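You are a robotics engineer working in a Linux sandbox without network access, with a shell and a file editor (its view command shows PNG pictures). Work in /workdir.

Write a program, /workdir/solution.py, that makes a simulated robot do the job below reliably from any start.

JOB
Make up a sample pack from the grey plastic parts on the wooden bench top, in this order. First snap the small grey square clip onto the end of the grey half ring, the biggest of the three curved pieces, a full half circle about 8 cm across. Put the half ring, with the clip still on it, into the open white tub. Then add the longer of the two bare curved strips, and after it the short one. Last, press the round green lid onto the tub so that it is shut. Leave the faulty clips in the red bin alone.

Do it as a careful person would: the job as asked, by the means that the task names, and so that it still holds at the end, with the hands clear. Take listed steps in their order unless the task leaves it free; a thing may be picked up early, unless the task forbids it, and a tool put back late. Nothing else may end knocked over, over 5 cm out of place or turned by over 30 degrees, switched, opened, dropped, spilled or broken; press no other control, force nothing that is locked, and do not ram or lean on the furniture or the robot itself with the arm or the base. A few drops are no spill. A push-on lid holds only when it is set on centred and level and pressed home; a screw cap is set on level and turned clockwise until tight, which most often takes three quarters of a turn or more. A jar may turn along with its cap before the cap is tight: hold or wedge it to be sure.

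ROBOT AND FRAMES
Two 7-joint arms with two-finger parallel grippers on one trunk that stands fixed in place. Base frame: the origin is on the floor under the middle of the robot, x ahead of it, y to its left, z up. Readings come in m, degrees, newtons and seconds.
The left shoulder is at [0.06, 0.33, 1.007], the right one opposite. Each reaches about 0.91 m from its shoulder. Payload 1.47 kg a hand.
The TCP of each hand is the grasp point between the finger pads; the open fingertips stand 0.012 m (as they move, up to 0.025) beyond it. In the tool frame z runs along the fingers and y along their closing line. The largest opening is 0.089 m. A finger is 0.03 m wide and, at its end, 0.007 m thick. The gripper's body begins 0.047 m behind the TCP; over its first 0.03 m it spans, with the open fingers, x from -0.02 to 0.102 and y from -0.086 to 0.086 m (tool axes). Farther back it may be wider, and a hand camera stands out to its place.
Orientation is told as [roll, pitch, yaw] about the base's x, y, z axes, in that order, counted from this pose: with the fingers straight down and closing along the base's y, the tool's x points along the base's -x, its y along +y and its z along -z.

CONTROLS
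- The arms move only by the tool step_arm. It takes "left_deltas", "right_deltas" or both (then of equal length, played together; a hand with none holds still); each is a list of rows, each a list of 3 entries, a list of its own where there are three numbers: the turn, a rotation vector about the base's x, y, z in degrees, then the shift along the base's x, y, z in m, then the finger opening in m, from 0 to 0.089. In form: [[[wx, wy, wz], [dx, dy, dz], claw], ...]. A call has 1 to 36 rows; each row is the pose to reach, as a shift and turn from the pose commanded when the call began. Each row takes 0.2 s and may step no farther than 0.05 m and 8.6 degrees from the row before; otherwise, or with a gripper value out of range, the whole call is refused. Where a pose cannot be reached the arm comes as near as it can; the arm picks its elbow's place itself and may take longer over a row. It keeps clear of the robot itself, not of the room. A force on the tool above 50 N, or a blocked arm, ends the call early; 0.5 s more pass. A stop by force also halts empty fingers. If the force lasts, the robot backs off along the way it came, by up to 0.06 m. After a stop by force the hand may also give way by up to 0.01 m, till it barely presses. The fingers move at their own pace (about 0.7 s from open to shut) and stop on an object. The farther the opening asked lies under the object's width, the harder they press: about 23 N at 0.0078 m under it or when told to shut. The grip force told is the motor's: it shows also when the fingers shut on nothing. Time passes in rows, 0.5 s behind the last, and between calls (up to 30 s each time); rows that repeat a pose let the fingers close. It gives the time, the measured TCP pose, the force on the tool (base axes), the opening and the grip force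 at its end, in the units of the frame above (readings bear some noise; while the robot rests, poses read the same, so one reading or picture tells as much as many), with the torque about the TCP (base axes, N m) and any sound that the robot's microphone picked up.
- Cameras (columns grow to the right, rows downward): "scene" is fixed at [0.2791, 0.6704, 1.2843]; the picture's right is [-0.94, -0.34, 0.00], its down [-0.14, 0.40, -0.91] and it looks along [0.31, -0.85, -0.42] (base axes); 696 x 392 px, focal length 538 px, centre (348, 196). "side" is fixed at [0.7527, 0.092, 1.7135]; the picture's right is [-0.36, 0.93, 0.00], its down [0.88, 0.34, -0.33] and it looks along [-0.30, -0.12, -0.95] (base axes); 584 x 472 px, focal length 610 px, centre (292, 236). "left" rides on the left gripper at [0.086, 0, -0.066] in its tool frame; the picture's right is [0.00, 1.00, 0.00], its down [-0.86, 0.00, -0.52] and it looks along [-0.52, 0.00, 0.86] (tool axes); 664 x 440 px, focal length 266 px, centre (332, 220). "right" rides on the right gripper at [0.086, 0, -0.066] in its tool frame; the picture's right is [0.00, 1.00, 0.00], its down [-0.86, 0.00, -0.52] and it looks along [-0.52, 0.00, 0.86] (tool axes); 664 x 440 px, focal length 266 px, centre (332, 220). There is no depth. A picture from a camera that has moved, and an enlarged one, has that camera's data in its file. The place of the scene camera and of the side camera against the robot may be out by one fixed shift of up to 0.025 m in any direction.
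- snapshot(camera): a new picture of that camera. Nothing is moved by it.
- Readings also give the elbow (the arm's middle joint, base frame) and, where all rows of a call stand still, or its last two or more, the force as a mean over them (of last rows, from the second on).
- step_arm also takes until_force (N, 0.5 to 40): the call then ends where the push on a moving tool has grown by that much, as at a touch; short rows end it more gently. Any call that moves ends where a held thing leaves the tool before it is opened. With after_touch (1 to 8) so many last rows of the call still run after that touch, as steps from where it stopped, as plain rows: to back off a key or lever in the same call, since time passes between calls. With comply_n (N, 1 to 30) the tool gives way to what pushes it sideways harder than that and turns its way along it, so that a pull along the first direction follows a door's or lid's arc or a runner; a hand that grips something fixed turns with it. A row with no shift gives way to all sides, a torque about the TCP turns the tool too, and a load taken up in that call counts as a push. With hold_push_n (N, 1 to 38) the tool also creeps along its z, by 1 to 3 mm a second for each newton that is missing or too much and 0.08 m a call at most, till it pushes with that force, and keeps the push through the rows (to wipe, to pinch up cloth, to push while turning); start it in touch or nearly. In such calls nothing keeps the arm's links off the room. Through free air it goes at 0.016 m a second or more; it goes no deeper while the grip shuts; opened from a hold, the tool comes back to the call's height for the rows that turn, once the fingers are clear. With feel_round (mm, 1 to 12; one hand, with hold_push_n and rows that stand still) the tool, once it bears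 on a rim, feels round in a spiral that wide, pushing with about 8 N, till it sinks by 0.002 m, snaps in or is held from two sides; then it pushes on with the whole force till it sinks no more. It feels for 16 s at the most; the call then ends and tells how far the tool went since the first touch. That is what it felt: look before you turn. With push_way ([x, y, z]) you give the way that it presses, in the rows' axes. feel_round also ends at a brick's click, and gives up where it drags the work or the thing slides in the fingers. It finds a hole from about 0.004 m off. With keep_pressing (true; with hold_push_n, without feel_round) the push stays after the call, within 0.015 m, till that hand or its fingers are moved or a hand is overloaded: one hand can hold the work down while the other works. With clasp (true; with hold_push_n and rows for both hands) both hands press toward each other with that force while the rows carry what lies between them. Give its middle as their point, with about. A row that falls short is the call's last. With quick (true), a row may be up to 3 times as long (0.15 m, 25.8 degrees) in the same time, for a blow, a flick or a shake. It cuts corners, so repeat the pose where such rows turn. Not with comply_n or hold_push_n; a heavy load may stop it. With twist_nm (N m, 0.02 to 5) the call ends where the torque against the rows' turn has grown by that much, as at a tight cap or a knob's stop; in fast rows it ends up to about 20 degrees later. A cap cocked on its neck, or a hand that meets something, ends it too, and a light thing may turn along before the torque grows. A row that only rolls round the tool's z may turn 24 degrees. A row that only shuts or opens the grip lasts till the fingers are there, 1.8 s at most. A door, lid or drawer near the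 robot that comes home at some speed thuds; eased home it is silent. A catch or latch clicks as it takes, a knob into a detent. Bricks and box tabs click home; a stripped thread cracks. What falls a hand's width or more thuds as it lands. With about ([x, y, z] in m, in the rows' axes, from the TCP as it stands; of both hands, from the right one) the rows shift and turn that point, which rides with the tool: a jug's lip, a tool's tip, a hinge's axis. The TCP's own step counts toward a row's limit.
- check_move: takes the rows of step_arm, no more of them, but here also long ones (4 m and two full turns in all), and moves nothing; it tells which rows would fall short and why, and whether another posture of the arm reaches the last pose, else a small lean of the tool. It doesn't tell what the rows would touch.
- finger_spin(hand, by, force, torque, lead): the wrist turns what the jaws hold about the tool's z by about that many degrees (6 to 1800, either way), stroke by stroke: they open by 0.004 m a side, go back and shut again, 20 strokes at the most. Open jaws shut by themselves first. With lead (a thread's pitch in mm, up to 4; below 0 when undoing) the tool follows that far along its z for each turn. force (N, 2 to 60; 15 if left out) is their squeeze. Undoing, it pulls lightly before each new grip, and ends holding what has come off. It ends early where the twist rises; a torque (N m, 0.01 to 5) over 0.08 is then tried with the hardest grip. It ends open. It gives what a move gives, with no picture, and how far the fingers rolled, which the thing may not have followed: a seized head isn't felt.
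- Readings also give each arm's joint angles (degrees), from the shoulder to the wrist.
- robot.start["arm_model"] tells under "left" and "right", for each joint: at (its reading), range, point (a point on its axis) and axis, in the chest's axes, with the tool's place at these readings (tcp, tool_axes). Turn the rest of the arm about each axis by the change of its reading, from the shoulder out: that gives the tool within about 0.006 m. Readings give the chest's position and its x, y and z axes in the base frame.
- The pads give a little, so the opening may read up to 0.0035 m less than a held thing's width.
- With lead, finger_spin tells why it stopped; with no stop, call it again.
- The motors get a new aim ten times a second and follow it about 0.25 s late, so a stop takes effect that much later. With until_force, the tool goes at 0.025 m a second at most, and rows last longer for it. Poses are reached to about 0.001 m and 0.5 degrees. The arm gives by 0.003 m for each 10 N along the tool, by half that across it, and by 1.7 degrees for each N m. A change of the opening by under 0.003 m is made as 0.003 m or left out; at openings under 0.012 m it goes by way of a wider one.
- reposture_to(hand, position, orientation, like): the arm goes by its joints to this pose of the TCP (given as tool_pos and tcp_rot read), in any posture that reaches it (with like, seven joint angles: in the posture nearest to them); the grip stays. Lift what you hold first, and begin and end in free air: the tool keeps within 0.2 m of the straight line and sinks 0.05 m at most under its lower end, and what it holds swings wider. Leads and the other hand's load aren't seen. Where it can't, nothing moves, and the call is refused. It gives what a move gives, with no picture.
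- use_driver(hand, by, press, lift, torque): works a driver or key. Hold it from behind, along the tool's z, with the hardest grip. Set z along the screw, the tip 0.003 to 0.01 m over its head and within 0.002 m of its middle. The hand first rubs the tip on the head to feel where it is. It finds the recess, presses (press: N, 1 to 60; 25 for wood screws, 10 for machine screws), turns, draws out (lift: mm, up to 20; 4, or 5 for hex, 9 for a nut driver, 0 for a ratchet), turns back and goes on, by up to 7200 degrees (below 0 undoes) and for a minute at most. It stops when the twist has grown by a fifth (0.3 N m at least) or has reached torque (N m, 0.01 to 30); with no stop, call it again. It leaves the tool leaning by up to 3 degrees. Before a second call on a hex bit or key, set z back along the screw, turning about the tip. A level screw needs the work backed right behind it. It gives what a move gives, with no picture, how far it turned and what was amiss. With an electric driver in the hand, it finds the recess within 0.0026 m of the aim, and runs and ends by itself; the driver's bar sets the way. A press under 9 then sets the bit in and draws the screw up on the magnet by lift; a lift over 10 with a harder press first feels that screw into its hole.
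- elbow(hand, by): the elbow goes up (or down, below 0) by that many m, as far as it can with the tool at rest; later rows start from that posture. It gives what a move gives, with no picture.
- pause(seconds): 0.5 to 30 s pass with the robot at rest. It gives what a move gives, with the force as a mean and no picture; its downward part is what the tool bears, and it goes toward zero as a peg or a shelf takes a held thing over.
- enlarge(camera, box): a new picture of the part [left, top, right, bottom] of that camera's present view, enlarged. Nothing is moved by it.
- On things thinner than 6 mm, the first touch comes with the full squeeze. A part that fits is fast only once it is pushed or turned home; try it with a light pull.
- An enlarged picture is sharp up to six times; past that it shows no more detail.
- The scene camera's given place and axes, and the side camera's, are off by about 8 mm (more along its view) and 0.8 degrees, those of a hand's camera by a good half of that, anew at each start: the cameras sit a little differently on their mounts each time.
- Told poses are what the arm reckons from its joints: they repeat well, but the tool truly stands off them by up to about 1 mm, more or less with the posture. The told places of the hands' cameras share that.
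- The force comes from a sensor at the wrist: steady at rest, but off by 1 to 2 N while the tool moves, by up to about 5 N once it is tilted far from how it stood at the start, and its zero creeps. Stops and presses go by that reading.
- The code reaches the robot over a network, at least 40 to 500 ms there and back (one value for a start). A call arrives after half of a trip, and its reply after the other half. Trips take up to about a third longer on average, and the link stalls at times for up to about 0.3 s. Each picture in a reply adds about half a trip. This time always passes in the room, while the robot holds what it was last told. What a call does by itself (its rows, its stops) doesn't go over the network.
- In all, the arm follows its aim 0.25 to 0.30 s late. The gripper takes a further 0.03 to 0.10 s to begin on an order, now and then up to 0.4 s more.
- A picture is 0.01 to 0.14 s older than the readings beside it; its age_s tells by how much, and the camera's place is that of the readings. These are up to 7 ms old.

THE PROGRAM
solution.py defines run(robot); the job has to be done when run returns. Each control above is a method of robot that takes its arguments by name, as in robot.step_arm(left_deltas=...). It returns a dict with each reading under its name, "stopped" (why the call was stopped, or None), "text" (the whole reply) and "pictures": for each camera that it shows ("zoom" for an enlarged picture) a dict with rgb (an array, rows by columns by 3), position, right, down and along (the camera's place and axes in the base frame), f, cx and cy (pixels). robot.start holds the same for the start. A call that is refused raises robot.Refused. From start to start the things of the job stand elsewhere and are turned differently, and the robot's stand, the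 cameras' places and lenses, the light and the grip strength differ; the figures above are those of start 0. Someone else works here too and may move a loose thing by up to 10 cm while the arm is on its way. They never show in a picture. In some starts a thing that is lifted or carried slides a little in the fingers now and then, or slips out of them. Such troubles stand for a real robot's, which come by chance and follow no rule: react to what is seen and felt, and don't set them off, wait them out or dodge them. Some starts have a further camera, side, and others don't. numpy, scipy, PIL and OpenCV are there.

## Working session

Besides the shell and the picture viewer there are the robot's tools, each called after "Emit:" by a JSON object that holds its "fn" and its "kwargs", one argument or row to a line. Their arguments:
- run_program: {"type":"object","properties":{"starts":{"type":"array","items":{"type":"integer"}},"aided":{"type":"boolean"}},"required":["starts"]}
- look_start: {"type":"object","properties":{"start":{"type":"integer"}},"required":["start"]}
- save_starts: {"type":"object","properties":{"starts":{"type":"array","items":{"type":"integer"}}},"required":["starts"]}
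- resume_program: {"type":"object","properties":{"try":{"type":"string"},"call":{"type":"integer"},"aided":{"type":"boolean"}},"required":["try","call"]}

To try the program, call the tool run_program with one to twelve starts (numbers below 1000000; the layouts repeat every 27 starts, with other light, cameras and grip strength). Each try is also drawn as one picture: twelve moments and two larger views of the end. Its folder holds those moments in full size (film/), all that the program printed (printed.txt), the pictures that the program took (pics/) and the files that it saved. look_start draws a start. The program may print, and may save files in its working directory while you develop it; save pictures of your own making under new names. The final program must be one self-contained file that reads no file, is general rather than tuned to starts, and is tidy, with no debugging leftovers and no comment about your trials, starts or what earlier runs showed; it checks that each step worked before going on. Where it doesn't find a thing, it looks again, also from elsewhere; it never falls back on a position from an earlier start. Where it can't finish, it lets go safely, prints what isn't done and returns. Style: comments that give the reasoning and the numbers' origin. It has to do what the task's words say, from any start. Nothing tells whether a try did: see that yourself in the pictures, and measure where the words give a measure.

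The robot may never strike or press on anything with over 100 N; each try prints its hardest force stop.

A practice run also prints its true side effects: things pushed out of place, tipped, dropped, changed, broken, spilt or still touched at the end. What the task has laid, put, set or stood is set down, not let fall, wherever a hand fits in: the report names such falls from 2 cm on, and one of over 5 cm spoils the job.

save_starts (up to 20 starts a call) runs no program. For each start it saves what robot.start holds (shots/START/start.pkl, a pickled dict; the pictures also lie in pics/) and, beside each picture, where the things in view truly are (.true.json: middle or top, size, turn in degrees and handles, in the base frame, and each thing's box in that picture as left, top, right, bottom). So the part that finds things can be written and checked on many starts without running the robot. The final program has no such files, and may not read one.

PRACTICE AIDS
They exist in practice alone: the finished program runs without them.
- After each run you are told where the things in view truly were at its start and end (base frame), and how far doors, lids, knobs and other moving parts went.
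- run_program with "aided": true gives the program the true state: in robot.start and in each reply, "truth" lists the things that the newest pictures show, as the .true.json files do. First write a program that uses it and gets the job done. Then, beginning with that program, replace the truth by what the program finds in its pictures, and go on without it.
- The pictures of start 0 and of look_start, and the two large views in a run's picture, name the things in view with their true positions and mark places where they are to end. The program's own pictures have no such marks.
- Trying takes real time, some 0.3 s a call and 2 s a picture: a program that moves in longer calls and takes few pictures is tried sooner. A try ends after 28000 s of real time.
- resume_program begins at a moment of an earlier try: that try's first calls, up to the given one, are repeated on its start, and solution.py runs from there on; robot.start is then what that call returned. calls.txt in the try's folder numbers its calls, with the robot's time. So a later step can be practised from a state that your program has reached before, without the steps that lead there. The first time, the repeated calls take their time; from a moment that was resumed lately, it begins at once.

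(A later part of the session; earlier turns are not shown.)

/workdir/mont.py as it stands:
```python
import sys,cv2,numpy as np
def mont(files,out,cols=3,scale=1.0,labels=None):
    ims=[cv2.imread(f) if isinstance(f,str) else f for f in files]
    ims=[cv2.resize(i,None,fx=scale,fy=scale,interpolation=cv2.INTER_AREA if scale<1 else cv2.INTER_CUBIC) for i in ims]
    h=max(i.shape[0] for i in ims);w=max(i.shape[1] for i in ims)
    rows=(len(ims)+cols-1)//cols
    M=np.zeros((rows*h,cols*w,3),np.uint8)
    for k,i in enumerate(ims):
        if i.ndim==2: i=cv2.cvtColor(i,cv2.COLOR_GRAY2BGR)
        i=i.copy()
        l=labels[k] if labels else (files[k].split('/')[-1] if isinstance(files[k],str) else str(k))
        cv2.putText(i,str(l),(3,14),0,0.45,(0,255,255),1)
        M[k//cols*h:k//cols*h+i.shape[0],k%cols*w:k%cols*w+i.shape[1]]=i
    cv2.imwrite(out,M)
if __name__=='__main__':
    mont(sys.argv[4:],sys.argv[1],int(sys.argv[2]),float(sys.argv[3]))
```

View /tmp/a.png

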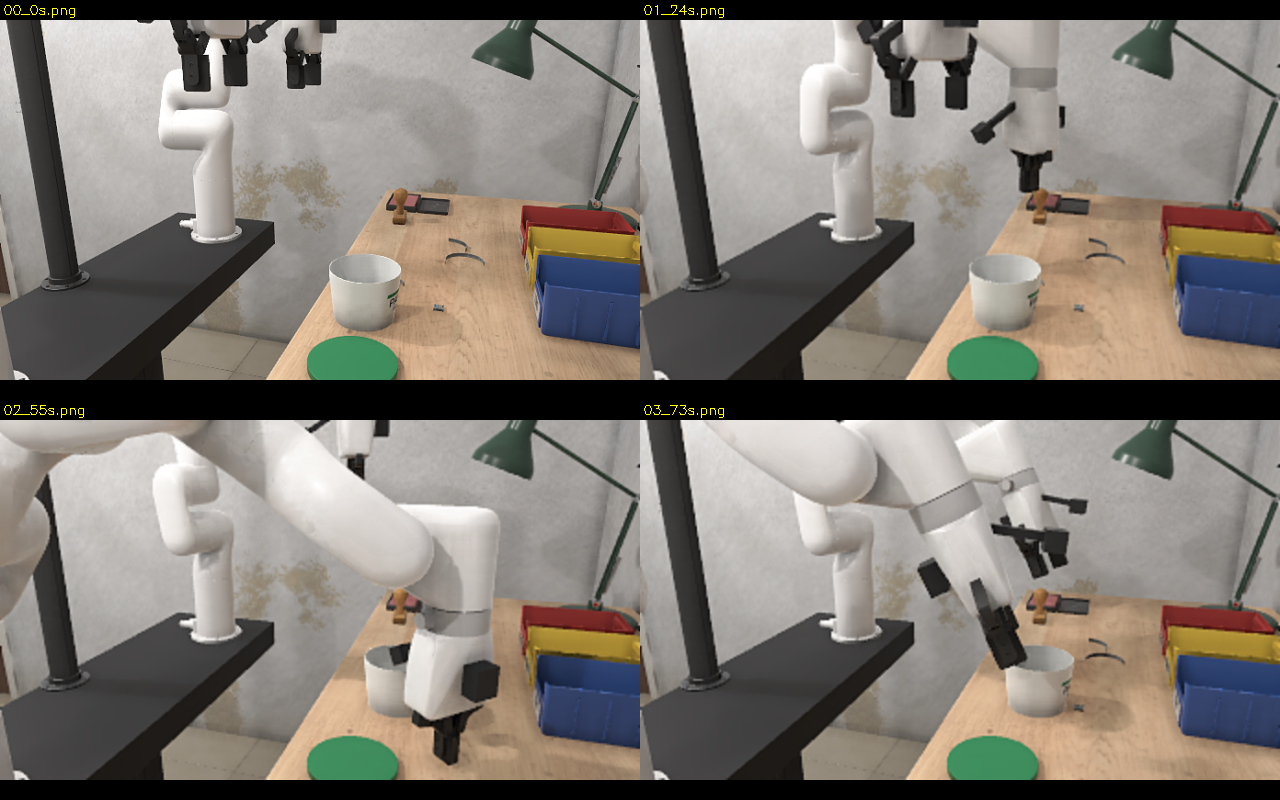

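View /tmp/b.png

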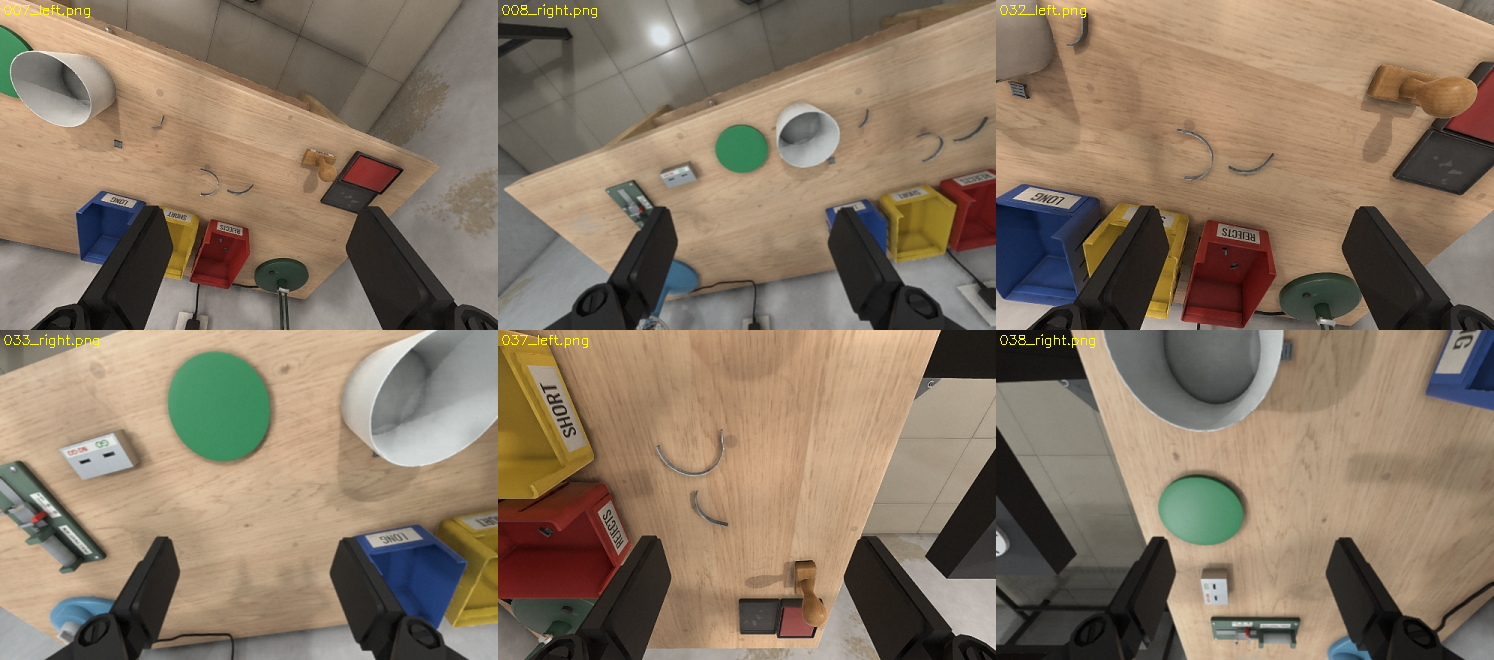

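```bash
cd /workdir && for s in 5000 5001 5002 5003 5004 5005 5006 5007 5008 5009 5010 5011; do echo -n "$s: "; ls runs/031_start$s/pics/*.png | xargs -n1 basename | tail -14 | tr '\n' ' '; echo; done; grep -n "def " solution.py | sed -n 1,200p | tail -70
```

```text
5000: 161_left.png 170_left.png 179_left.png 190_right.png 199_right.png 211_left.png 212_right.png 219_left.png 220_right.png 223_left.png 224_right.png 234_right.png 244_right.png 254_right.png 
5001: 157_left.png 166_left.png 175_left.png 186_right.png 195_right.png 207_left.png 208_right.png 215_left.png 216_right.png 219_left.png 220_right.png 230_left.png 241_left.png 251_left.png 
5002: 148_left.png 158_left.png 168_left.png 179_right.png 188_right.png 200_left.png 201_right.png 208_left.png 209_right.png 212_left.png 213_right.png 223_right.png 235_right.png 245_right.png 
5003: 171_left.png 182_right.png 191_right.png 205_left.png 206_right.png 213_left.png 214_right.png 218_left.png 219_right.png 228_left.png 239_left.png 249_left.png 254_right.png 264_right.png 
5004: 161_left.png 170_left.png 180_left.png 189_left.png 198_left.png 209_left.png 210_right.png 216_left.png 217_right.png 221_left.png 222_right.png 231_right.png 243_right.png 253_right.png 
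5005: 174_left.png 183_left.png 193_left.png 205_right.png 214_right.png 226_left.png 227_right.png 233_left.png 234_right.png 238_left.png 239_right.png 248_right.png 259_right.png 268_right.png 
5006: 173_left.png 184_right.png 193_right.png 204_left.png 205_right.png 212_left.png 213_right.png 218_left.png 219_right.png 228_left.png 238_left.png 248_left.png 254_right.png 262_right.png 
5007: 156_left.png 166_left.png 176_left.png 188_right.png 197_right.png 209_left.png 210_right.png 217_left.png 218_right.png 221_left.png 222_right.png 232_right.png 244_right.png 254_right.png 
5008: 159_left.png 164_left.png 173_left.png 185_right.png 194_right.png 206_left.png 207_right.png 214_left.png 215_right.png 218_left.png 219_right.png 229_right.png 239_right.png 249_right.png 
5009: 179_left.png 192_right.png 200_right.png 212_left.png 213_right.png 220_left.png 221_right.png 224_left.png 225_right.png 236_right.png 248_left.png 258_left.png 264_right.png 274_right.png 
5010: 183_left.png 187_left.png 197_left.png 208_right.png 217_right.png 229_left.png 230_right.png 237_left.png 238_right.png 241_left.png 242_right.png 252_right.png 261_right.png 272_right.png 
5011: 151_left.png 160_left.png 169_left.png 182_right.png 191_right.png 203_left.png 204_right.png 211_left.png 212_right.png 215_left.png 216_right.png 226_right.png 236_right.png 246_right.png 
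972:def pinch(spot, yaw, pitch=0.0):
979:def proper_grips(part, pose, z):
991:def rough_grips(part, pose, z):
1004:def wall_grip(foot, yaw, side, lean):
1014:def cradle(thing, foot, way, lean):
1026:def clasp(foot, out, flip):
1035:def deepest(load):
1057:def about(point, yaw):
1078:    def __init__(self, robot):
1085:    def raised(self, hand, pose):
1093:    def above(self, hand, pose):
1098:    def rise(self, *hands):
1104:    def fly(self, hand, goal):
1112:    def park(self, hand):
1128:    def ease(self, hand, pose):
1131:    def free(self):
1134:    def nearer(self, thing):
1141:    def sweep(self, stands):
1150:    def feel_bench(self, views):
1176:    def survey(self):
1202:    def vantage(self, hand, point):
1214:    def study(self, hand, part):
1223:    def examine(self, hand, thing, stand=None):
1243:    def rate(self, hand, pose, opening, room):
1247:    def take(self, hand, thing, grip):
1259:    def set_down(self, hand, goal):
1270:    def lay_aside(self, part, pose, hand, grip, hands):
1283:    def bring_near(self, part, hands):
1297:    def best_grip(self, part, hands):
1303:    def line_up(self, part, hands):
1327:    def fetch(self, part, hands):
1334:    def let_go(self):
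1350:    def push_plan(self, thing, start, end, room):
1360:    def slide(self, thing, end):
1396:    def __init__(self, robot):
1403:    def tub_margins(self, spots):
1417:    def tub_spot(self):
1432:    def way_round(self, start, end):
1447:    def tub_stands_well(self):
1450:    def move_tub(self):
1478:    def measure_in_hand(self, hand):
1500:    def mate(self, hand):
1504:    def junction(self, ring_hand):
1529:    def sight_tail(self, ring_hand):
1537:        def before_tail(gap):
1554:    def press_home(self, hand, way, pushes, spoilt):
1568:    def push_on(self, ring_hand, aim):
1577:        def depth():
1580:        def relax():
1587:        def holds():
1628:    def snap_clip(self):
1656:    def over_tub(self, hand, deep):
1662:    def pack(self, part):
1697:    def clasp_plan(self, tub, lid=None):
1716:    def look_together(self, *blockers):
1723:    def locate(self, thing, views):
1732:    def reach_round_lid(self):
1759:    def carry_lid(self, d, step=0.01, hold=0):
1764:    def tips(self):
1767:    def lid_in_hands(self):
1779:    def lower_lid(self):
1793:    def put_lid_on(self):
1810:    def press_lid(self):
1815:        def press():
1831:    def take_stock(self):
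1844:    def recover(self):
1851:    def carry_on(self):
1869:    def undone(self):
1877:def run(robot):
1878:    def attempt(step):
```

```bash
cd /workdir && sed -n 1395,1896p solution.py
```

```text
    def __init__(self, robot):
        super().__init__(robot)
        self.home = None  # where the tub stood, as long as it is away from there
        self.shut = False

    # ------------------------------------------------------------ the tub

    def tub_margins(self, spots):
        """How well the tub would stand at each spot: in reach of both hands, and in nobody's way."""
        bench = self.bench
        margins = [bench.room(TUB)(spots) - TUB.top - 0.012, bench.at(bench.inland, spots) - TUB.foot - 0.02]
        margins += [[self.rig.arm[h].spare(pinch(spot + EZ * 0.1, 0.0)) + 0.01 for spot in spots] for h in HANDS]
        for part in (RING, CLIP, LONG, SHORT):
            if part in bench.place:
                poses = RING.twins(bench.place[part]) if part is RING else [bench.place[part]]
                points = np.concatenate([proper_grips(part, pose, self.z)[0](hand_points(OPEN[part]))
                                         for pose in poses])
                points = points[points[:, 2] < self.z + TUB.HIGH + 0.005, :2]
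                margins.append(np.linalg.norm(spots[:, None, :2] - points, axis=-1).min(1) - TUB.top - 0.01)
        return np.min(margins, 0)

    def tub_spot(self):
        """A spot for the tub near its own place, where the lid can be put on and it can be slid back."""
        foot, room = self.bench.middle(TUB), self.bench.room(*self.bench.place)
        home = foot if self.home is None else self.home
        spots = self.bench.spots(TUB.top, TUB)
        margins = np.minimum(self.tub_margins(spots), 0.012) - 0.03 * np.linalg.norm(spots - home, axis=1)
        options = []
        for k in np.argsort(-margins)[:25]:
            lid = self.clasp_plan(spots[k])[0] if LID in self.bench.place else 0.0
            away = np.linalg.norm(spots[k] - home) > 0.02
            back = self.push_plan(COVERED, spots[k], home, room)[0] if away else 0.01
            # The lid can be slid nearer and the tub sent back by a detour, so these two count less.
            options.append((margins[k] + 0.3 * np.clip([lid - 0.01, back - 0.01], -0.03, 0.0).sum(), spots[k]))
        return best(options)[1]

    def way_round(self, start, end):
        """A point to go by, and how high to lift, to carry the tub low past what stands between."""
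        high = cv2.dilate(self.bench.heights(TUB), np.ones((5, 5), np.uint8))
        vias = np.concatenate([[(start + end) / 2.0], self.bench.spots(TUB.top, TUB)])
        lifts, lengths = np.zeros((2, len(vias)))
        for a, b in ((start, vias), (vias, end)):
            length = np.linalg.norm(b - a, axis=1)
            ahead = (b - a) / np.maximum(length, 1e-6)[:, None]
            for share, angle in itertools.product(np.linspace(0.0, 1.0, 30), range(-80, 81, 20)):
                front = a + share * (b - a) + TUB.top * ahead @ turn(EZ, angle)
                lifts = np.maximum(lifts, self.bench.at(high, front))
            lengths += length
        k = np.argmin(lengths + 5.0 * lifts)
        return vias[k], lifts[k] + 0.015

    def tub_stands_well(self):
        return self.tub_margins(self.bench.middle(TUB)[None])[0] > -0.006

    def move_tub(self):
        """Carries the open tub, by a pinch on its wall, to where both hands can work at it."""
        rig = self.rig
        self.examine(self.nearer(TUB), TUB)
        foot, spot = self.bench.middle(TUB), self.tub_spot()
        if np.linalg.norm(spot - foot) < 0.015:
            return
        room = self.bench.room(TUB)
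        options = []
        for hand, lean, swivel, side in itertools.product(self.free(), (35, 45, 55), range(-30, 31, 15), (-1, 1)):
            grip = wall_grip(foot, heading(foot - rig.arm[hand].shoulder) + swivel, side, lean)
            margin = min(self.rate(hand, pose, OPEN[TUB], room) for pose in (grip, grip.shifted(spot - foot)))
            options.append((min(margin, 0.012) - 2e-5 * abs(swivel) - 1e-4 * (lean - 35), hand, grip))
        margin, hand, grip = best(options)
        if margin < -0.008:
            raise Trouble("the tub is out of reach")
        via, lift = self.way_round(foot, spot)
        self.park(OTHER[hand])
        self.take(hand, TUB, grip)
        if self.home is None:
            self.home = foot
        for point in (foot, via, spot):
            if not rig.go(hand, grip.shifted(point - foot + EZ * lift), step=0.02):
                raise Trouble("the tub met something on its way")
        self.set_down(hand, grip.shifted(spot - foot))

    # ------------------------------------------------------------ snapping the clip on

    def measure_in_hand(self, hand):
        """Finds how the ring or the clip sits in the fingers, where it may have slid."""
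        part, grip = self.held[hand]
        tool = self.rig.pose(hand)
        if part is RING:
            view, until = self.rig.zoom(hand, (tool * grip)([0.005, 0.0, 0.0]), 4.0), 0.004
            # It can slide along its curve, up or down, and turn about the closing line.
            pose = best_of([view], RING, view.tool * grip, (0, 0, 7, 0, 12, 10), (1, 1, 0.5, 1, 3, 0.7),
                           Pose(RING.centre, RING_GRIP.R), until)
            pose, share = fit([view], RING, pose, [1, 1, 1, 1, 3, 2], until)
        else:
            view = self.rig.zoom(hand, (tool * grip)(CLIP.middle), 5.0)
            # Along the line of sight only its size tells, so coarse steps will do that way.
            eye = (view.tool * grip).inv()(view.camera.p) - CLIP.middle
            pivot = Pose(CLIP.middle, turn(EY, np.degrees(np.arctan2(eye[0], eye[2]))))
            pose = best_of([view], CLIP, view.tool * grip, (7, 0.6, 6, 0, 12, 0), (0.25, 0.3, 2, 1, 4, 1), pivot)
            pose, share = fit([view], CLIP, pose, [3, 1, 3, 0.7, 5, 0.7])
        if share < 0.6:
            raise Trouble(f"the {part.name} does not sit well in the fingers")
        self.held[hand] = (part, view.tool.inv() * pose)
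        return pose

    def mate(self, hand):
        """The clip's pose at the tail's tip, with the hand that holds it on the ring's outer side."""
        return MATE if self.held[hand][1].R[2, 2] < 0.0 else MATE * OVER

    def junction(self, ring_hand):
        """Where to hold the ring so that the hands meet in a V, with bare wood behind the tail."""
        hands = (ring_hand, OTHER[ring_hand])
        mounts = (self.held[hands[0]][1].inv(), self.mate(hands[1]) * self.held[hands[1]][1].inv())
        room, options = self.bench.room(), []
        for x, y, swivel in itertools.product(np.arange(0.52, 0.72, 0.03), np.arange(-0.12, 0.13, 0.03),
                                              range(-40, 41, 10)):
            across = level(90.0 * SIDE[ring_hand] + swivel)
            inward, up = unit(across - EZ), unit(across + EZ) * -np.sign(mounts[0].R[2, 2])
            ring = Pose([x, y, self.z + 0.085], np.column_stack([np.cross(inward, up), inward, up]))
            # Well in from the edge, so that a part that slips lands on the bench.
            margins = [room(ring(RING.posts)).min() - 0.02,
                       0.15 * self.bench.at(self.bench.inland, ring.p[None])[0]]
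            for hand, mount in zip(hands, mounts):
                tool = ring * mount
                ray = ring.p - (tool * self.rig.mount[hand]).p
                behind = ring.p + np.linspace(0.0, -0.085 / ray[2], 8)[:, None] * ray
                margins += [self.ease(hand, tool), room(tool(hand_points(RELEASE)[::3])).min() - 0.02,
                            max(min(room(behind).min(), self.bench.at(self.bench.inland, behind[-1:])[0]), 0.002)]
            options.append((min(*margins, 0.018) - 2e-5 * abs(swivel) - 0.01 * abs(y), ring))
        margin, ring = best(options)
        if margin < -0.01:
            raise Trouble("the hands have no room to meet")
        return ring

    def sight_tail(self, ring_hand):
        """The clip's pose at the tail's tip, as the clip's own camera sees the tail from two places.

        Measured so, the two arms' errors against each other drop out.
        """
        hand, views = OTHER[ring_hand], []
        ring = self.measure_in_hand(ring_hand)

        def before_tail(gap):
            return ring * self.mate(hand) * Pose(-gap * EX) * self.held[hand][1].inv()

        self.fly(hand, before_tail(0.06))
        self.measure_in_hand(hand)
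        for gap in (0.06, 0.008):
            self.rig.go(hand, before_tail(gap), step=0.02)
            views.append(self.rig.zoom(hand, ring([0.008, 0.0, 0.0])))
        seen = best_of(views, RING, ring, (4, 4, 4, 0, 0, 0), (0.33,) * 6, until=-0.002)
        seen = fit(views, RING, seen, [3, 3, 3, 0.5, 3, 0.5], -0.002)[0]
        # The arm's own errors set the two views up to 0.5 mm apart; sideways, the last one decides.
        seen = best_of(views[1:], RING, seen, (0, 0, 1, 0, 0, 0), (0.05,) * 6, until=-0.002)
        seen, share = fit(views[1:], RING, seen, [0.3, 0.3, 3, 0.5, 3, 0.1], -0.002)
        if share < 0.5:
            raise Trouble("the half ring's end is not to be seen")
        return seen * self.mate(hand)

    def press_home(self, hand, way, pushes, spoilt):
        """Presses along way, harder and harder, till something snaps; tells whether it did."""
        rig = self.rig
        for push in pushes:
            rig.call("step_arm", **{hand + "_deltas": [[[0, 0, 0], [0, 0, 0], 0.0]] * 8},
                     hold_push_n=push, push_way=way.tolist())
            if rig.heard_snap():
                return True
            if spoilt():
                return False
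        # The robot holds 38 N at most, and the tightest fits take 45: 2.5 mm more make up for that.
        rig.shift(hand, 0.0025 * way, step=0.001, hold=3)
        return rig.heard_snap()

    def push_on(self, ring_hand, aim):
        """Slides the clip over the tail and presses it home; true if it snapped and holds."""
        rig, hand = self.rig, OTHER[ring_hand]
        mount, way, up = self.held[hand][1].inv(), aim.R[:, 0], aim.R[:, 2]
        rig.settle(hand, aim * Pose([-0.003, 0.0, 0.0]) * mount)
        rig.rest()
        rig.heard_snap()
        idle, ring_at = rig.force(hand), rig.pose(ring_hand).p

        def depth():
            return ((rig.pose(hand) * mount.inv()).p - aim.p - rig.pose(ring_hand).p + ring_at) @ way

        def relax():
            for _ in range(3):
                load = rig.force(hand) - idle
                if np.linalg.norm(load) < 1.2:
                    break
                rig.shift(hand, load * 0.0007, step=0.002, hold=3)  # the two arms give 0.8 mm a newton

        def holds():
            """The weakest fit takes 5 N to pull off, so 2 N try it without harm."""
            home = depth()
            for _ in range(8):
                rig.shift(hand, -0.0012 * way, hold=3)
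                if depth() < home - 0.004:
                    break
                if (rig.force(hand) - idle) @ way > 2.0:
                    rig.shift(hand, 0.0012 * way)
                    return True
            return False

        # The mouth is 0.5 mm wider than the tail, less than the arms' play. If the tail butts
        # against it, the clip rubs to and fro under the 3 N that are left, till the tail drops in.
        # The arms' give swallows the first 2 mm of each stroke.
        rig.go(hand, aim * Pose([0.003, 0.0, 0.0]) * mount, step=0.0007, hold=2)
        strokes = [(0.003, 0.0), (-0.006, 0.0), (0.007, 0.001), (-0.008, 0.0), (0.009, 0.001), (-0.010, 0.0)]
        while depth() < 0.0015:
            if not strokes:
                return False
            rig.shift(hand, aim.R[:, 1:] @ strokes.pop(0), step=0.0007, hold=2)
        relax()
        # The clip's floor begins 3.5 mm in, with an edge that stops the tail unless it runs along
        # the slotted plate.
        for lean in (0.003, 0.005):
            rig.shift(hand, -lean * up, step=0.001, hold=2)
            rig.shift(hand, 0.008 * way, step=0.001, until_force=6.0)
            if depth() > 0.006:
                break
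        else:
            return False
        rig.shift(hand, 0.002 * up, step=0.001)
        # Deeper than the clip is long, something must be sliding in the fingers.
        snapped = self.press_home(hand, way, (8, 11, 14, 17, 20, 24, 28, 33, 38), lambda: depth() > 0.017)
        if snapped:
            self.loose.remove(CLIP)
        relax()
        if snapped and not holds():
            self.loose.append(CLIP)
        return CLIP not in self.loose

    def snap_clip(self):
        """Ends with the clip on the half ring, and the ring still in one hand."""
        rig = self.rig
        ring_hand = "left" if self.bench.middle(RING)[1] > self.bench.middle(CLIP)[1] else "right"
        hand = OTHER[ring_hand]
        if min(np.linalg.norm(self.bench.middle(TUB) - self.bench.middle(part)) for part in (RING, CLIP)) < 0.15:
            if not self.tub_stands_well():
                self.move_tub()
        # While both hands are still free, either can bring the ring to where its own hand reaches.
        if self.best_grip(RING, [ring_hand])[0] < 0.0:
            self.line_up(RING, [ring_hand])
        self.fetch(CLIP, [hand])
        self.fetch(RING, [ring_hand])
        self.fly(ring_hand, self.junction(ring_hand) * self.held[ring_hand][1].inv())
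        # The mouth is open on the side away from the slotted plate, so the aim leans that way.
        for offset in (0.0008, 0.0, 0.0015):
            aim = self.sight_tail(ring_hand) * Pose([0.0, 0.0, offset])
            if self.push_on(ring_hand, aim):
                del self.held[hand]
                rig.grip(hand, OPEN[CLIP])
                rig.shift(hand, -0.05 * rig.pose(hand).R[:, 2], step=0.01)
                return
            rig.shift(hand, -0.025 * aim.R[:, 0], step=0.005)
            rig.shift(hand, -0.05 * aim.R[:, 0])
        raise Trouble("the clip did not snap on")

    # ------------------------------------------------------------ packing

    def over_tub(self, hand, deep):
        """The easiest of the poses round the tub's axis that are like deep."""
        foot, now, room = self.bench.middle(TUB), self.rig.pose(hand), self.bench.room(TUB)
        poses = [Pose(foot, turn(EZ, yaw)) * deep for yaw in range(0, 360, 10)]
        return best((self.rate(hand, pose, RELEASE, room) - 2e-5 * pose.angle_to(now), pose) for pose in poses)

    def pack(self, part):
        """Lowers a part into the tub as far as the hand goes, and lets go of it there."""
        rig = self.rig
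        if not self.tub_stands_well():
            self.move_tub()
        hand = next((h for h in self.held if self.held[h][0] is part), None) or self.fetch(part, HANDS)
        deep = deepest(self.held[hand][1](RING_AND_CLIP if part is RING else part.posts))
        for _ in range(4):
            margin, goal = self.over_tub(hand, deep)
            if margin < -0.005:
                self.move_tub()
                continue
            was = self.bench.middle(TUB)
            self.examine(hand, TUB, goal)
            goal = goal.shifted(self.bench.middle(TUB) - was)
            if np.linalg.norm(self.bench.middle(TUB) - was) < 0.02:
                break
        else:
            raise Trouble("the tub is out of reach")
        rig.travel(hand, self.above(hand, goal))
        # No deeper than planned: opening there, the fingers' links would wedge in the tub's mouth.
        rig.go(hand, goal, until_force=3.0)
        if rig.pose(hand).p[2] > goal.p[2] + 0.016:
            raise Trouble(f"the {part.name} did not go down into the tub")
        grip = self.held.pop(hand)[1]
        rig.grip(hand, RELEASE)
        self.rise(hand)
        rig.grip(hand, 0.0)
        if rig.opening(hand) > 0.001:
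            self.held[hand] = (part, grip)
            raise Trouble(f"the {part.name} did not leave the fingers")
        self.loose.remove(part)

    # ------------------------------------------------------------ the lid

    def clasp_plan(self, tub, lid=None):
        """The best two-handed hold to bring the lid onto a tub: its margin, and each hand's pose and side."""
        lid = self.bench.middle(LID) if lid is None else lid
        room, options = self.bench.room(*self.bench.place), []
        for axis in range(70, 141, 10):
            sides = []
            for hand in HANDS:
                out = SIDE[hand] * level(axis)
                low = clasp(lid, out, 1.0).shifted(0.012 * out)(hand_points(0.0))
                low = low[low[:, 2] < self.z + TUB.HIGH + 0.005, :2]
                past_tub = np.linalg.norm(low - tub[:2], axis=1).min() - TUB.top - 0.004
                sides.append(best((min(past_tub, self.rate(hand, pose.shifted(0.012 * out), 0.0, room),
                                       *[self.rig.arm[hand].ease(pose.shifted(d + EZ * (TUB.HIGH + 0.015)))
                                         for d in (0.0, tub - lid)]), pose, out)
                                  for pose in (clasp(lid, out, flip) for flip in (1.0, -1.0))))
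            options.append((min(side[0] for side in sides) - 1e-4 * abs(axis - 100),
                            {hand: side[1:] for hand, side in zip(HANDS, sides)}))
        return best(options)

    def look_together(self, *blockers):
        """Both hands' views, each with the other hand and these things marked as in the way."""
        views = [self.rig.look(hand) for hand in HANDS]
        for view, other in zip(views, views[::-1]):
            view.blockers = hand_hulls(other.tool, other.opening, 0.008) + list(blockers)
        return views

    def locate(self, thing, views):
        """Looks for a thing round where it was; tells how far it has moved."""
        was = self.bench.middle(thing)
        found = self.bench.find([thing], views, (was - 0.15, was + 0.15))
        if not found:
            raise Trouble(f"the {thing.name} is no longer where it was")
        self.bench.place.update(found)
        return (self.bench.middle(thing) - was) * (1, 1, 0)

    def reach_round_lid(self):
        """Ends with the two hands down on the bench, 12 mm to either side of the lid."""
        rig = self.rig
        for _ in range(4):
            margin, plan = self.clasp_plan(self.bench.middle(TUB))
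            if margin < -0.003:
                lid, tub = self.bench.middle(LID), self.bench.middle(TUB)
                spots = self.bench.spots(LID.top + 0.015, LID)[::2]
                spots = spots[np.argsort(sum(np.linalg.norm(spots - end, axis=1) for end in (lid, tub)))]
                self.slide(LID, best((min(self.clasp_plan(tub, spot)[0], 0.012), spot) for spot in spots[:30])[1])
                continue
            rig.claw = dict.fromkeys(HANDS, 0.0)
            hover = {h: self.above(h, pose.shifted(0.012 * out)) for h, (pose, out) in plan.items()}
            # Each hand turns to its pose well outside, where its camera cannot swing into the other.
            for hand in sorted(HANDS, key=lambda h: np.linalg.norm(rig.pose(h).p - hover[OTHER[h]].p)):
                self.fly(hand, hover[hand].shifted(0.12 * SIDE[hand] * EY))
            rig.move(hover)
            moved = self.locate(LID, self.look_together())
            if np.linalg.norm(moved) < 0.01:
                goals = {h: pose.shifted(0.012 * out + moved) for h, (pose, out) in plan.items()}
                rig.move({h: goal.shifted(EZ * 0.005) for h, goal in goals.items()}, until_force=5.0)
                rig.move(goals, step=0.002, until_force=3.0)
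                if not all(rig.pose(h).near(goals[h], 0.004, 3.0) for h in HANDS):
                    raise Trouble("the hands did not get down beside the lid")
                return {h: out for h, (pose, out) in plan.items()}
        raise Trouble("the two hands cannot get at the lid")

    def carry_lid(self, d, step=0.01, hold=0):
        """Both hands press on the lid with 6 N, ample for its few grams, and shift it by d."""
        goals = {h: self.rig.pose(h).shifted(d) for h in HANDS}
        self.rig.move(goals, step=step, hold=hold, clasp=True, hold_push_n=6)

    def tips(self):
        return np.array([self.rig.pose(h)(TIP * EZ) for h in HANDS])

    def lid_in_hands(self):
        """Where the clasped lid is, and the two views with it marked as in the way."""
        views, tips = self.look_together(), self.tips()
        pose = best_of(views, LID, Pose(tips.mean(0) - 0.002 * EZ), (8, 8, 4, 0, 0, 0), (1,) * 6)
        pose, share = fit(views, LID, pose, [3, 3, 2, 2, 2, 0.01])
        if share < 0.4 or np.linalg.norm(tips[0] - tips[1]) < 2.0 * LID.top:
            raise Trouble("the lid is not between the hands")
        rim = circle(LID.top + 0.001, 24)
        for view in views:
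            view.blockers.append(pose(np.concatenate([rim, rim + EZ * LID.HIGH])))
        return pose, views

    def lower_lid(self):
        """Carries the clasped lid over the tub and down onto it, if the tub still stands there."""
        self.carry_lid(EZ * (TUB.HIGH + 0.015))
        lid, _ = self.lid_in_hands()
        self.carry_lid((self.bench.middle(TUB) - lid.p) * (1, 1, 0))
        lid, views = self.lid_in_hands()
        # Only a part of its foot and rim shows under the lid: enough to correct its place by.
        tub, share = fit(views, TUB, self.bench.place[TUB], [3, 3, 0.1, 0.01, 0.01, 0.01])
        if share < 0.55:
            raise Trouble("the tub is no longer where it was")
        self.carry_lid(tub.p + EZ * (TUB.HIGH + 0.006) - lid.p, step=0.003)
        self.carry_lid(EZ * (COVERED.LOW + 0.001 - TUB.HIGH - 0.006), step=0.002)
        self.loose, self.bench.place = [COVERED], {COVERED: tub}

    def put_lid_on(self):
        """Sets the lid on the tub; if that goes wrong, a lid that is still held goes back where it lay."""
        sides = self.reach_round_lid()
        self.rig.heard_snap()  # any snap from here on is the lid's; a loose fit may take as it is set on
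        self.carry_lid(np.zeros(3), hold=12)
        start = self.tips().mean(0)
        try:
            self.lower_lid()
        except Trouble:
            if np.linalg.norm(np.subtract(*self.tips())) > 2.0 * LID.top:
                self.carry_lid((start - self.tips().mean(0)) * (1, 1, 0))
                self.carry_lid(start - self.tips().mean(0))
            raise
        finally:
            self.rig.move({h: self.rig.pose(h).shifted(0.015 * sides[h]) for h in HANDS}, step=0.005)
            self.rise(*HANDS)

    def press_lid(self):
        """Presses on the lid's middle with shut fingers, harder and harder, till it snaps."""
        rig, hand = self.rig, self.nearer(COVERED)
        rig.claw[hand] = 0.0

        def press():
            poses = [pinch(self.bench.middle(COVERED) + EZ * COVERED.HIGH, yaw) for yaw in range(0, 360, 15)]
            return best((min(self.ease(hand, pose), 0.02) - 2e-5 * pose.angle_to(rig.pose(hand)), pose)
                        for pose in poses)[1]

        self.examine(hand, COVERED, press().shifted(EZ * 0.05))
        home = press()
        self.fly(hand, home.shifted(EZ * 0.012))
        rig.go(hand, home.shifted(-EZ * 0.005), step=0.001, until_force=3.0)
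        self.shut = self.press_home(hand, -EZ, (15, 25, 38), lambda: False)
        rig.shift(hand, EZ * 0.04, step=0.01)
        if not self.shut:
            raise Trouble("the lid did not snap shut")

    # ------------------------------------------------------------ the whole

    def take_stock(self):
        """Looks over the bench, and works out where anything is that has gone missing."""
        self.survey()
        missing = [thing for thing in self.loose if thing not in self.bench.place]
        for part in (RING, LONG, SHORT):
            if part in missing and part in self.rig.lost and CLIP not in self.loose:
                if np.linalg.norm((self.rig.lost[part] - self.bench.middle(TUB))[:2]) < TUB.top + 0.02:
                    self.loose.remove(part)  # it slipped out over the tub and is nowhere else
        if not self.shut and (COVERED in missing or LID in missing and SHORT not in self.loose):
            # The lid has slipped off the tub, or out of the hands and onto it.
            self.loose = [TUB, LID] if COVERED in missing else [COVERED]
            self.survey()

    def recover(self):
        """Ends with nothing held and the hands clear, whatever was going on."""
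        if self.z is not None:
            self.let_go()
            for hand in HANDS:
                self.park(hand)

    def carry_on(self):
        """Looks over the bench and does, in their order, the steps that are left."""
        self.take_stock()
        if CLIP in self.loose:
            self.snap_clip()
        for part in (RING, LONG, SHORT):
            if part in self.loose:
                self.pack(part)
        if LID in self.loose:
            if not self.tub_stands_well():
                self.move_tub()
            self.put_lid_on()
        if not self.shut:
            self.press_lid()
        if self.home is not None:
            self.slide(COVERED, self.home)
            self.home = None

    def undone(self):
        steps = [(CLIP in self.loose, "the clip is not on the half ring"),
                 *[(part in self.loose, f"the {part.name} is not in the tub") for part in (RING, LONG, SHORT)],
                 (not self.shut, "the lid is not pressed on"),
                 (self.home is not None, "the tub is not back in its place")]
        return [text for left, text in steps if left]


def run(robot):
    def attempt(step):
        try:
            step()
        except Exception as trouble:  # a refused call or anything unforeseen, too: the hands must let go
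            print("Trouble:", trouble)
            return False
        return True

    job = Job(robot)
    for _ in range(7):  # enough for a mishap with each of the six things
        done = attempt(job.carry_on)
        for _ in range(3):
            if attempt(job.recover):
                break
        if done:
            break
    undone = job.undone()
    print("Not done: " + "; ".join(undone) if undone else "The sample pack is made up and shut.")
```

```bash
cd /workdir && python3 - <<'E'
from mont import mont
import glob,os
fs=[];ls=[]
for s in range(5000,5012):
    R=f'runs/031_start{s}'
    p=sorted(glob.glob(R+'/film/*.png'))[-1]
    fs.append(p);ls.append(str(s))
mont(fs,'/tmp/a.png',3,0.8,ls)
E
```

```text
(no output)
```

View /tmp/a.png

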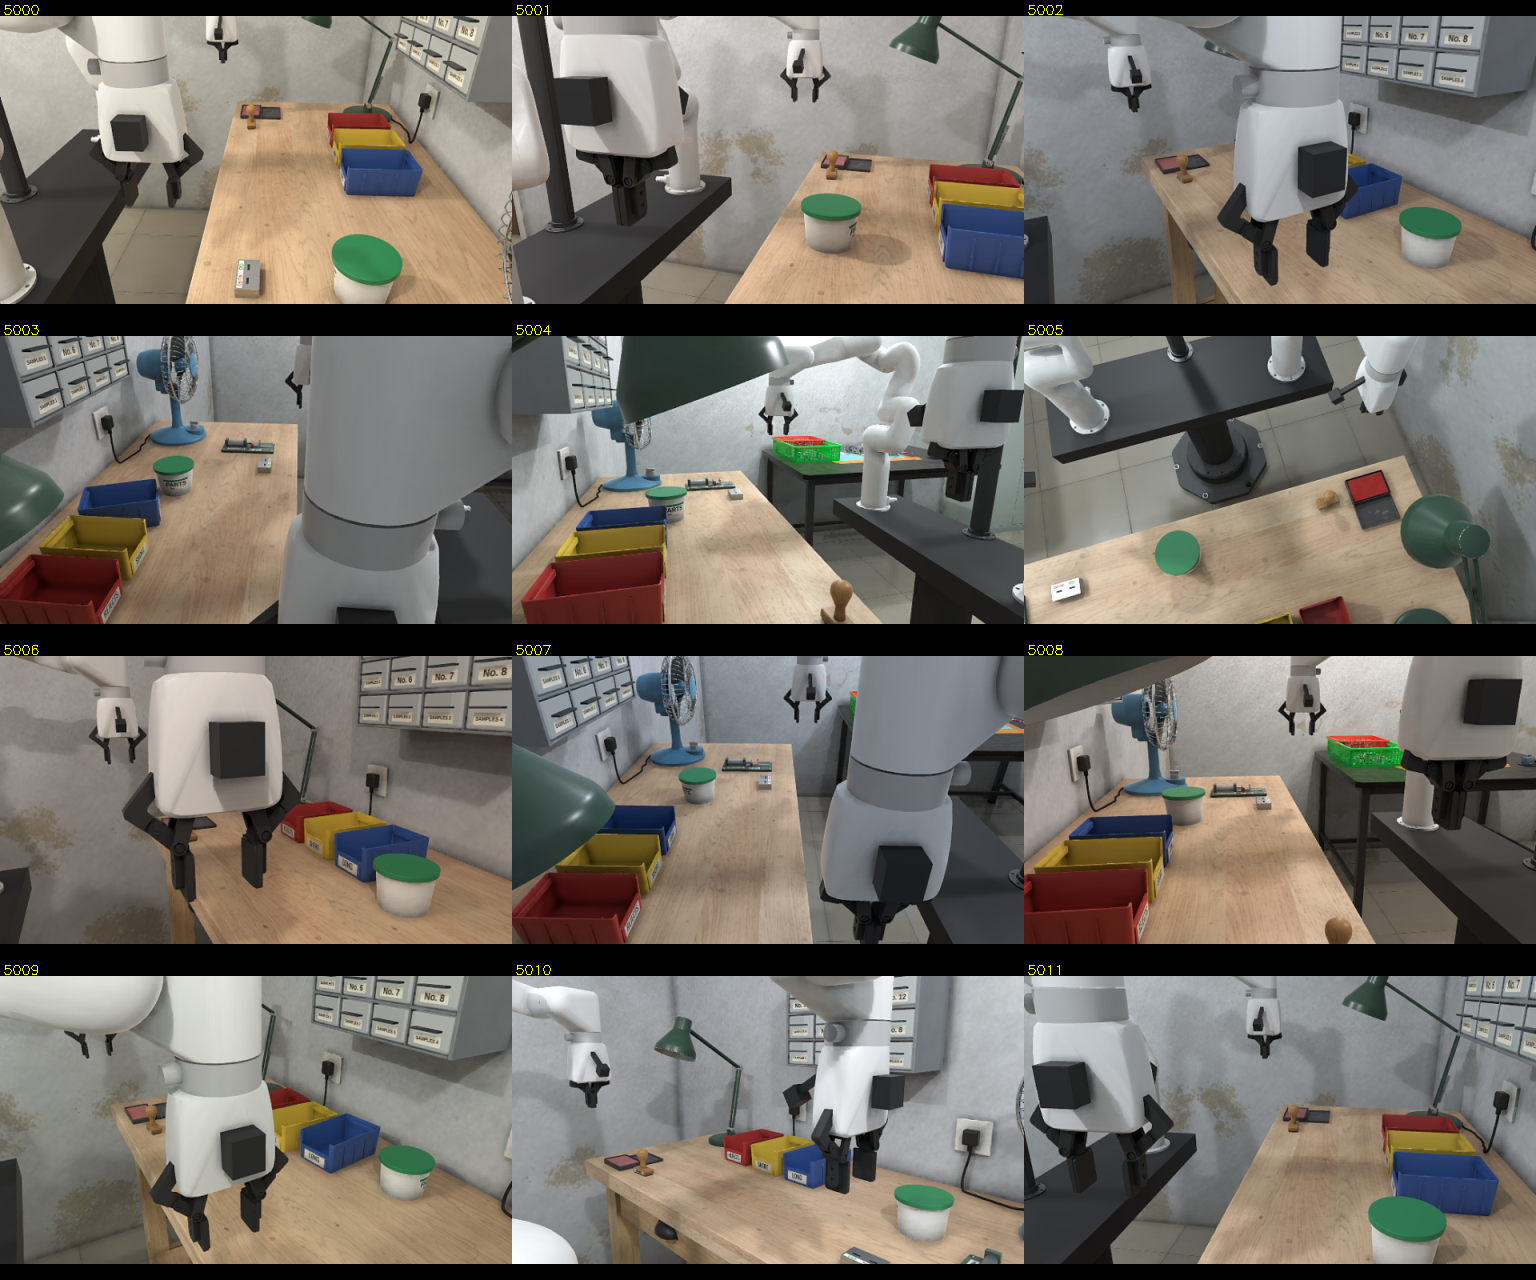

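```bash
cd /workdir && python3 - <<'E'
from mont import mont
import glob,os,json,cv2,numpy as np
# last hand picture before the first two-hand look of the lid phase (short strip in hand over the tub), and that two-hand look
for name,starts in (('a',range(5000,5006)),('b',range(5006,5012))):
    fs=[];ls=[]
    for s in starts:
        R=f'runs/031_start{s}'
        ps=[p for p in sorted(glob.glob(R+'/pics/*.png')) if 'zoom' not in p and int(os.path.basename(p)[:3])>140]
        n=[int(os.path.basename(p)[:3]) for p in ps]
        k=next(i for i in range(len(n)-1) if n[i+1]==n[i]+1)
        for p in (ps[k-1],ps[k],ps[k+1]):
            fs.append(p);ls.append(f'{s} '+os.path.basename(p))
    mont(fs,f'/tmp/{name}.png',3,0.7,ls)
E
```

```text
(no output)
```

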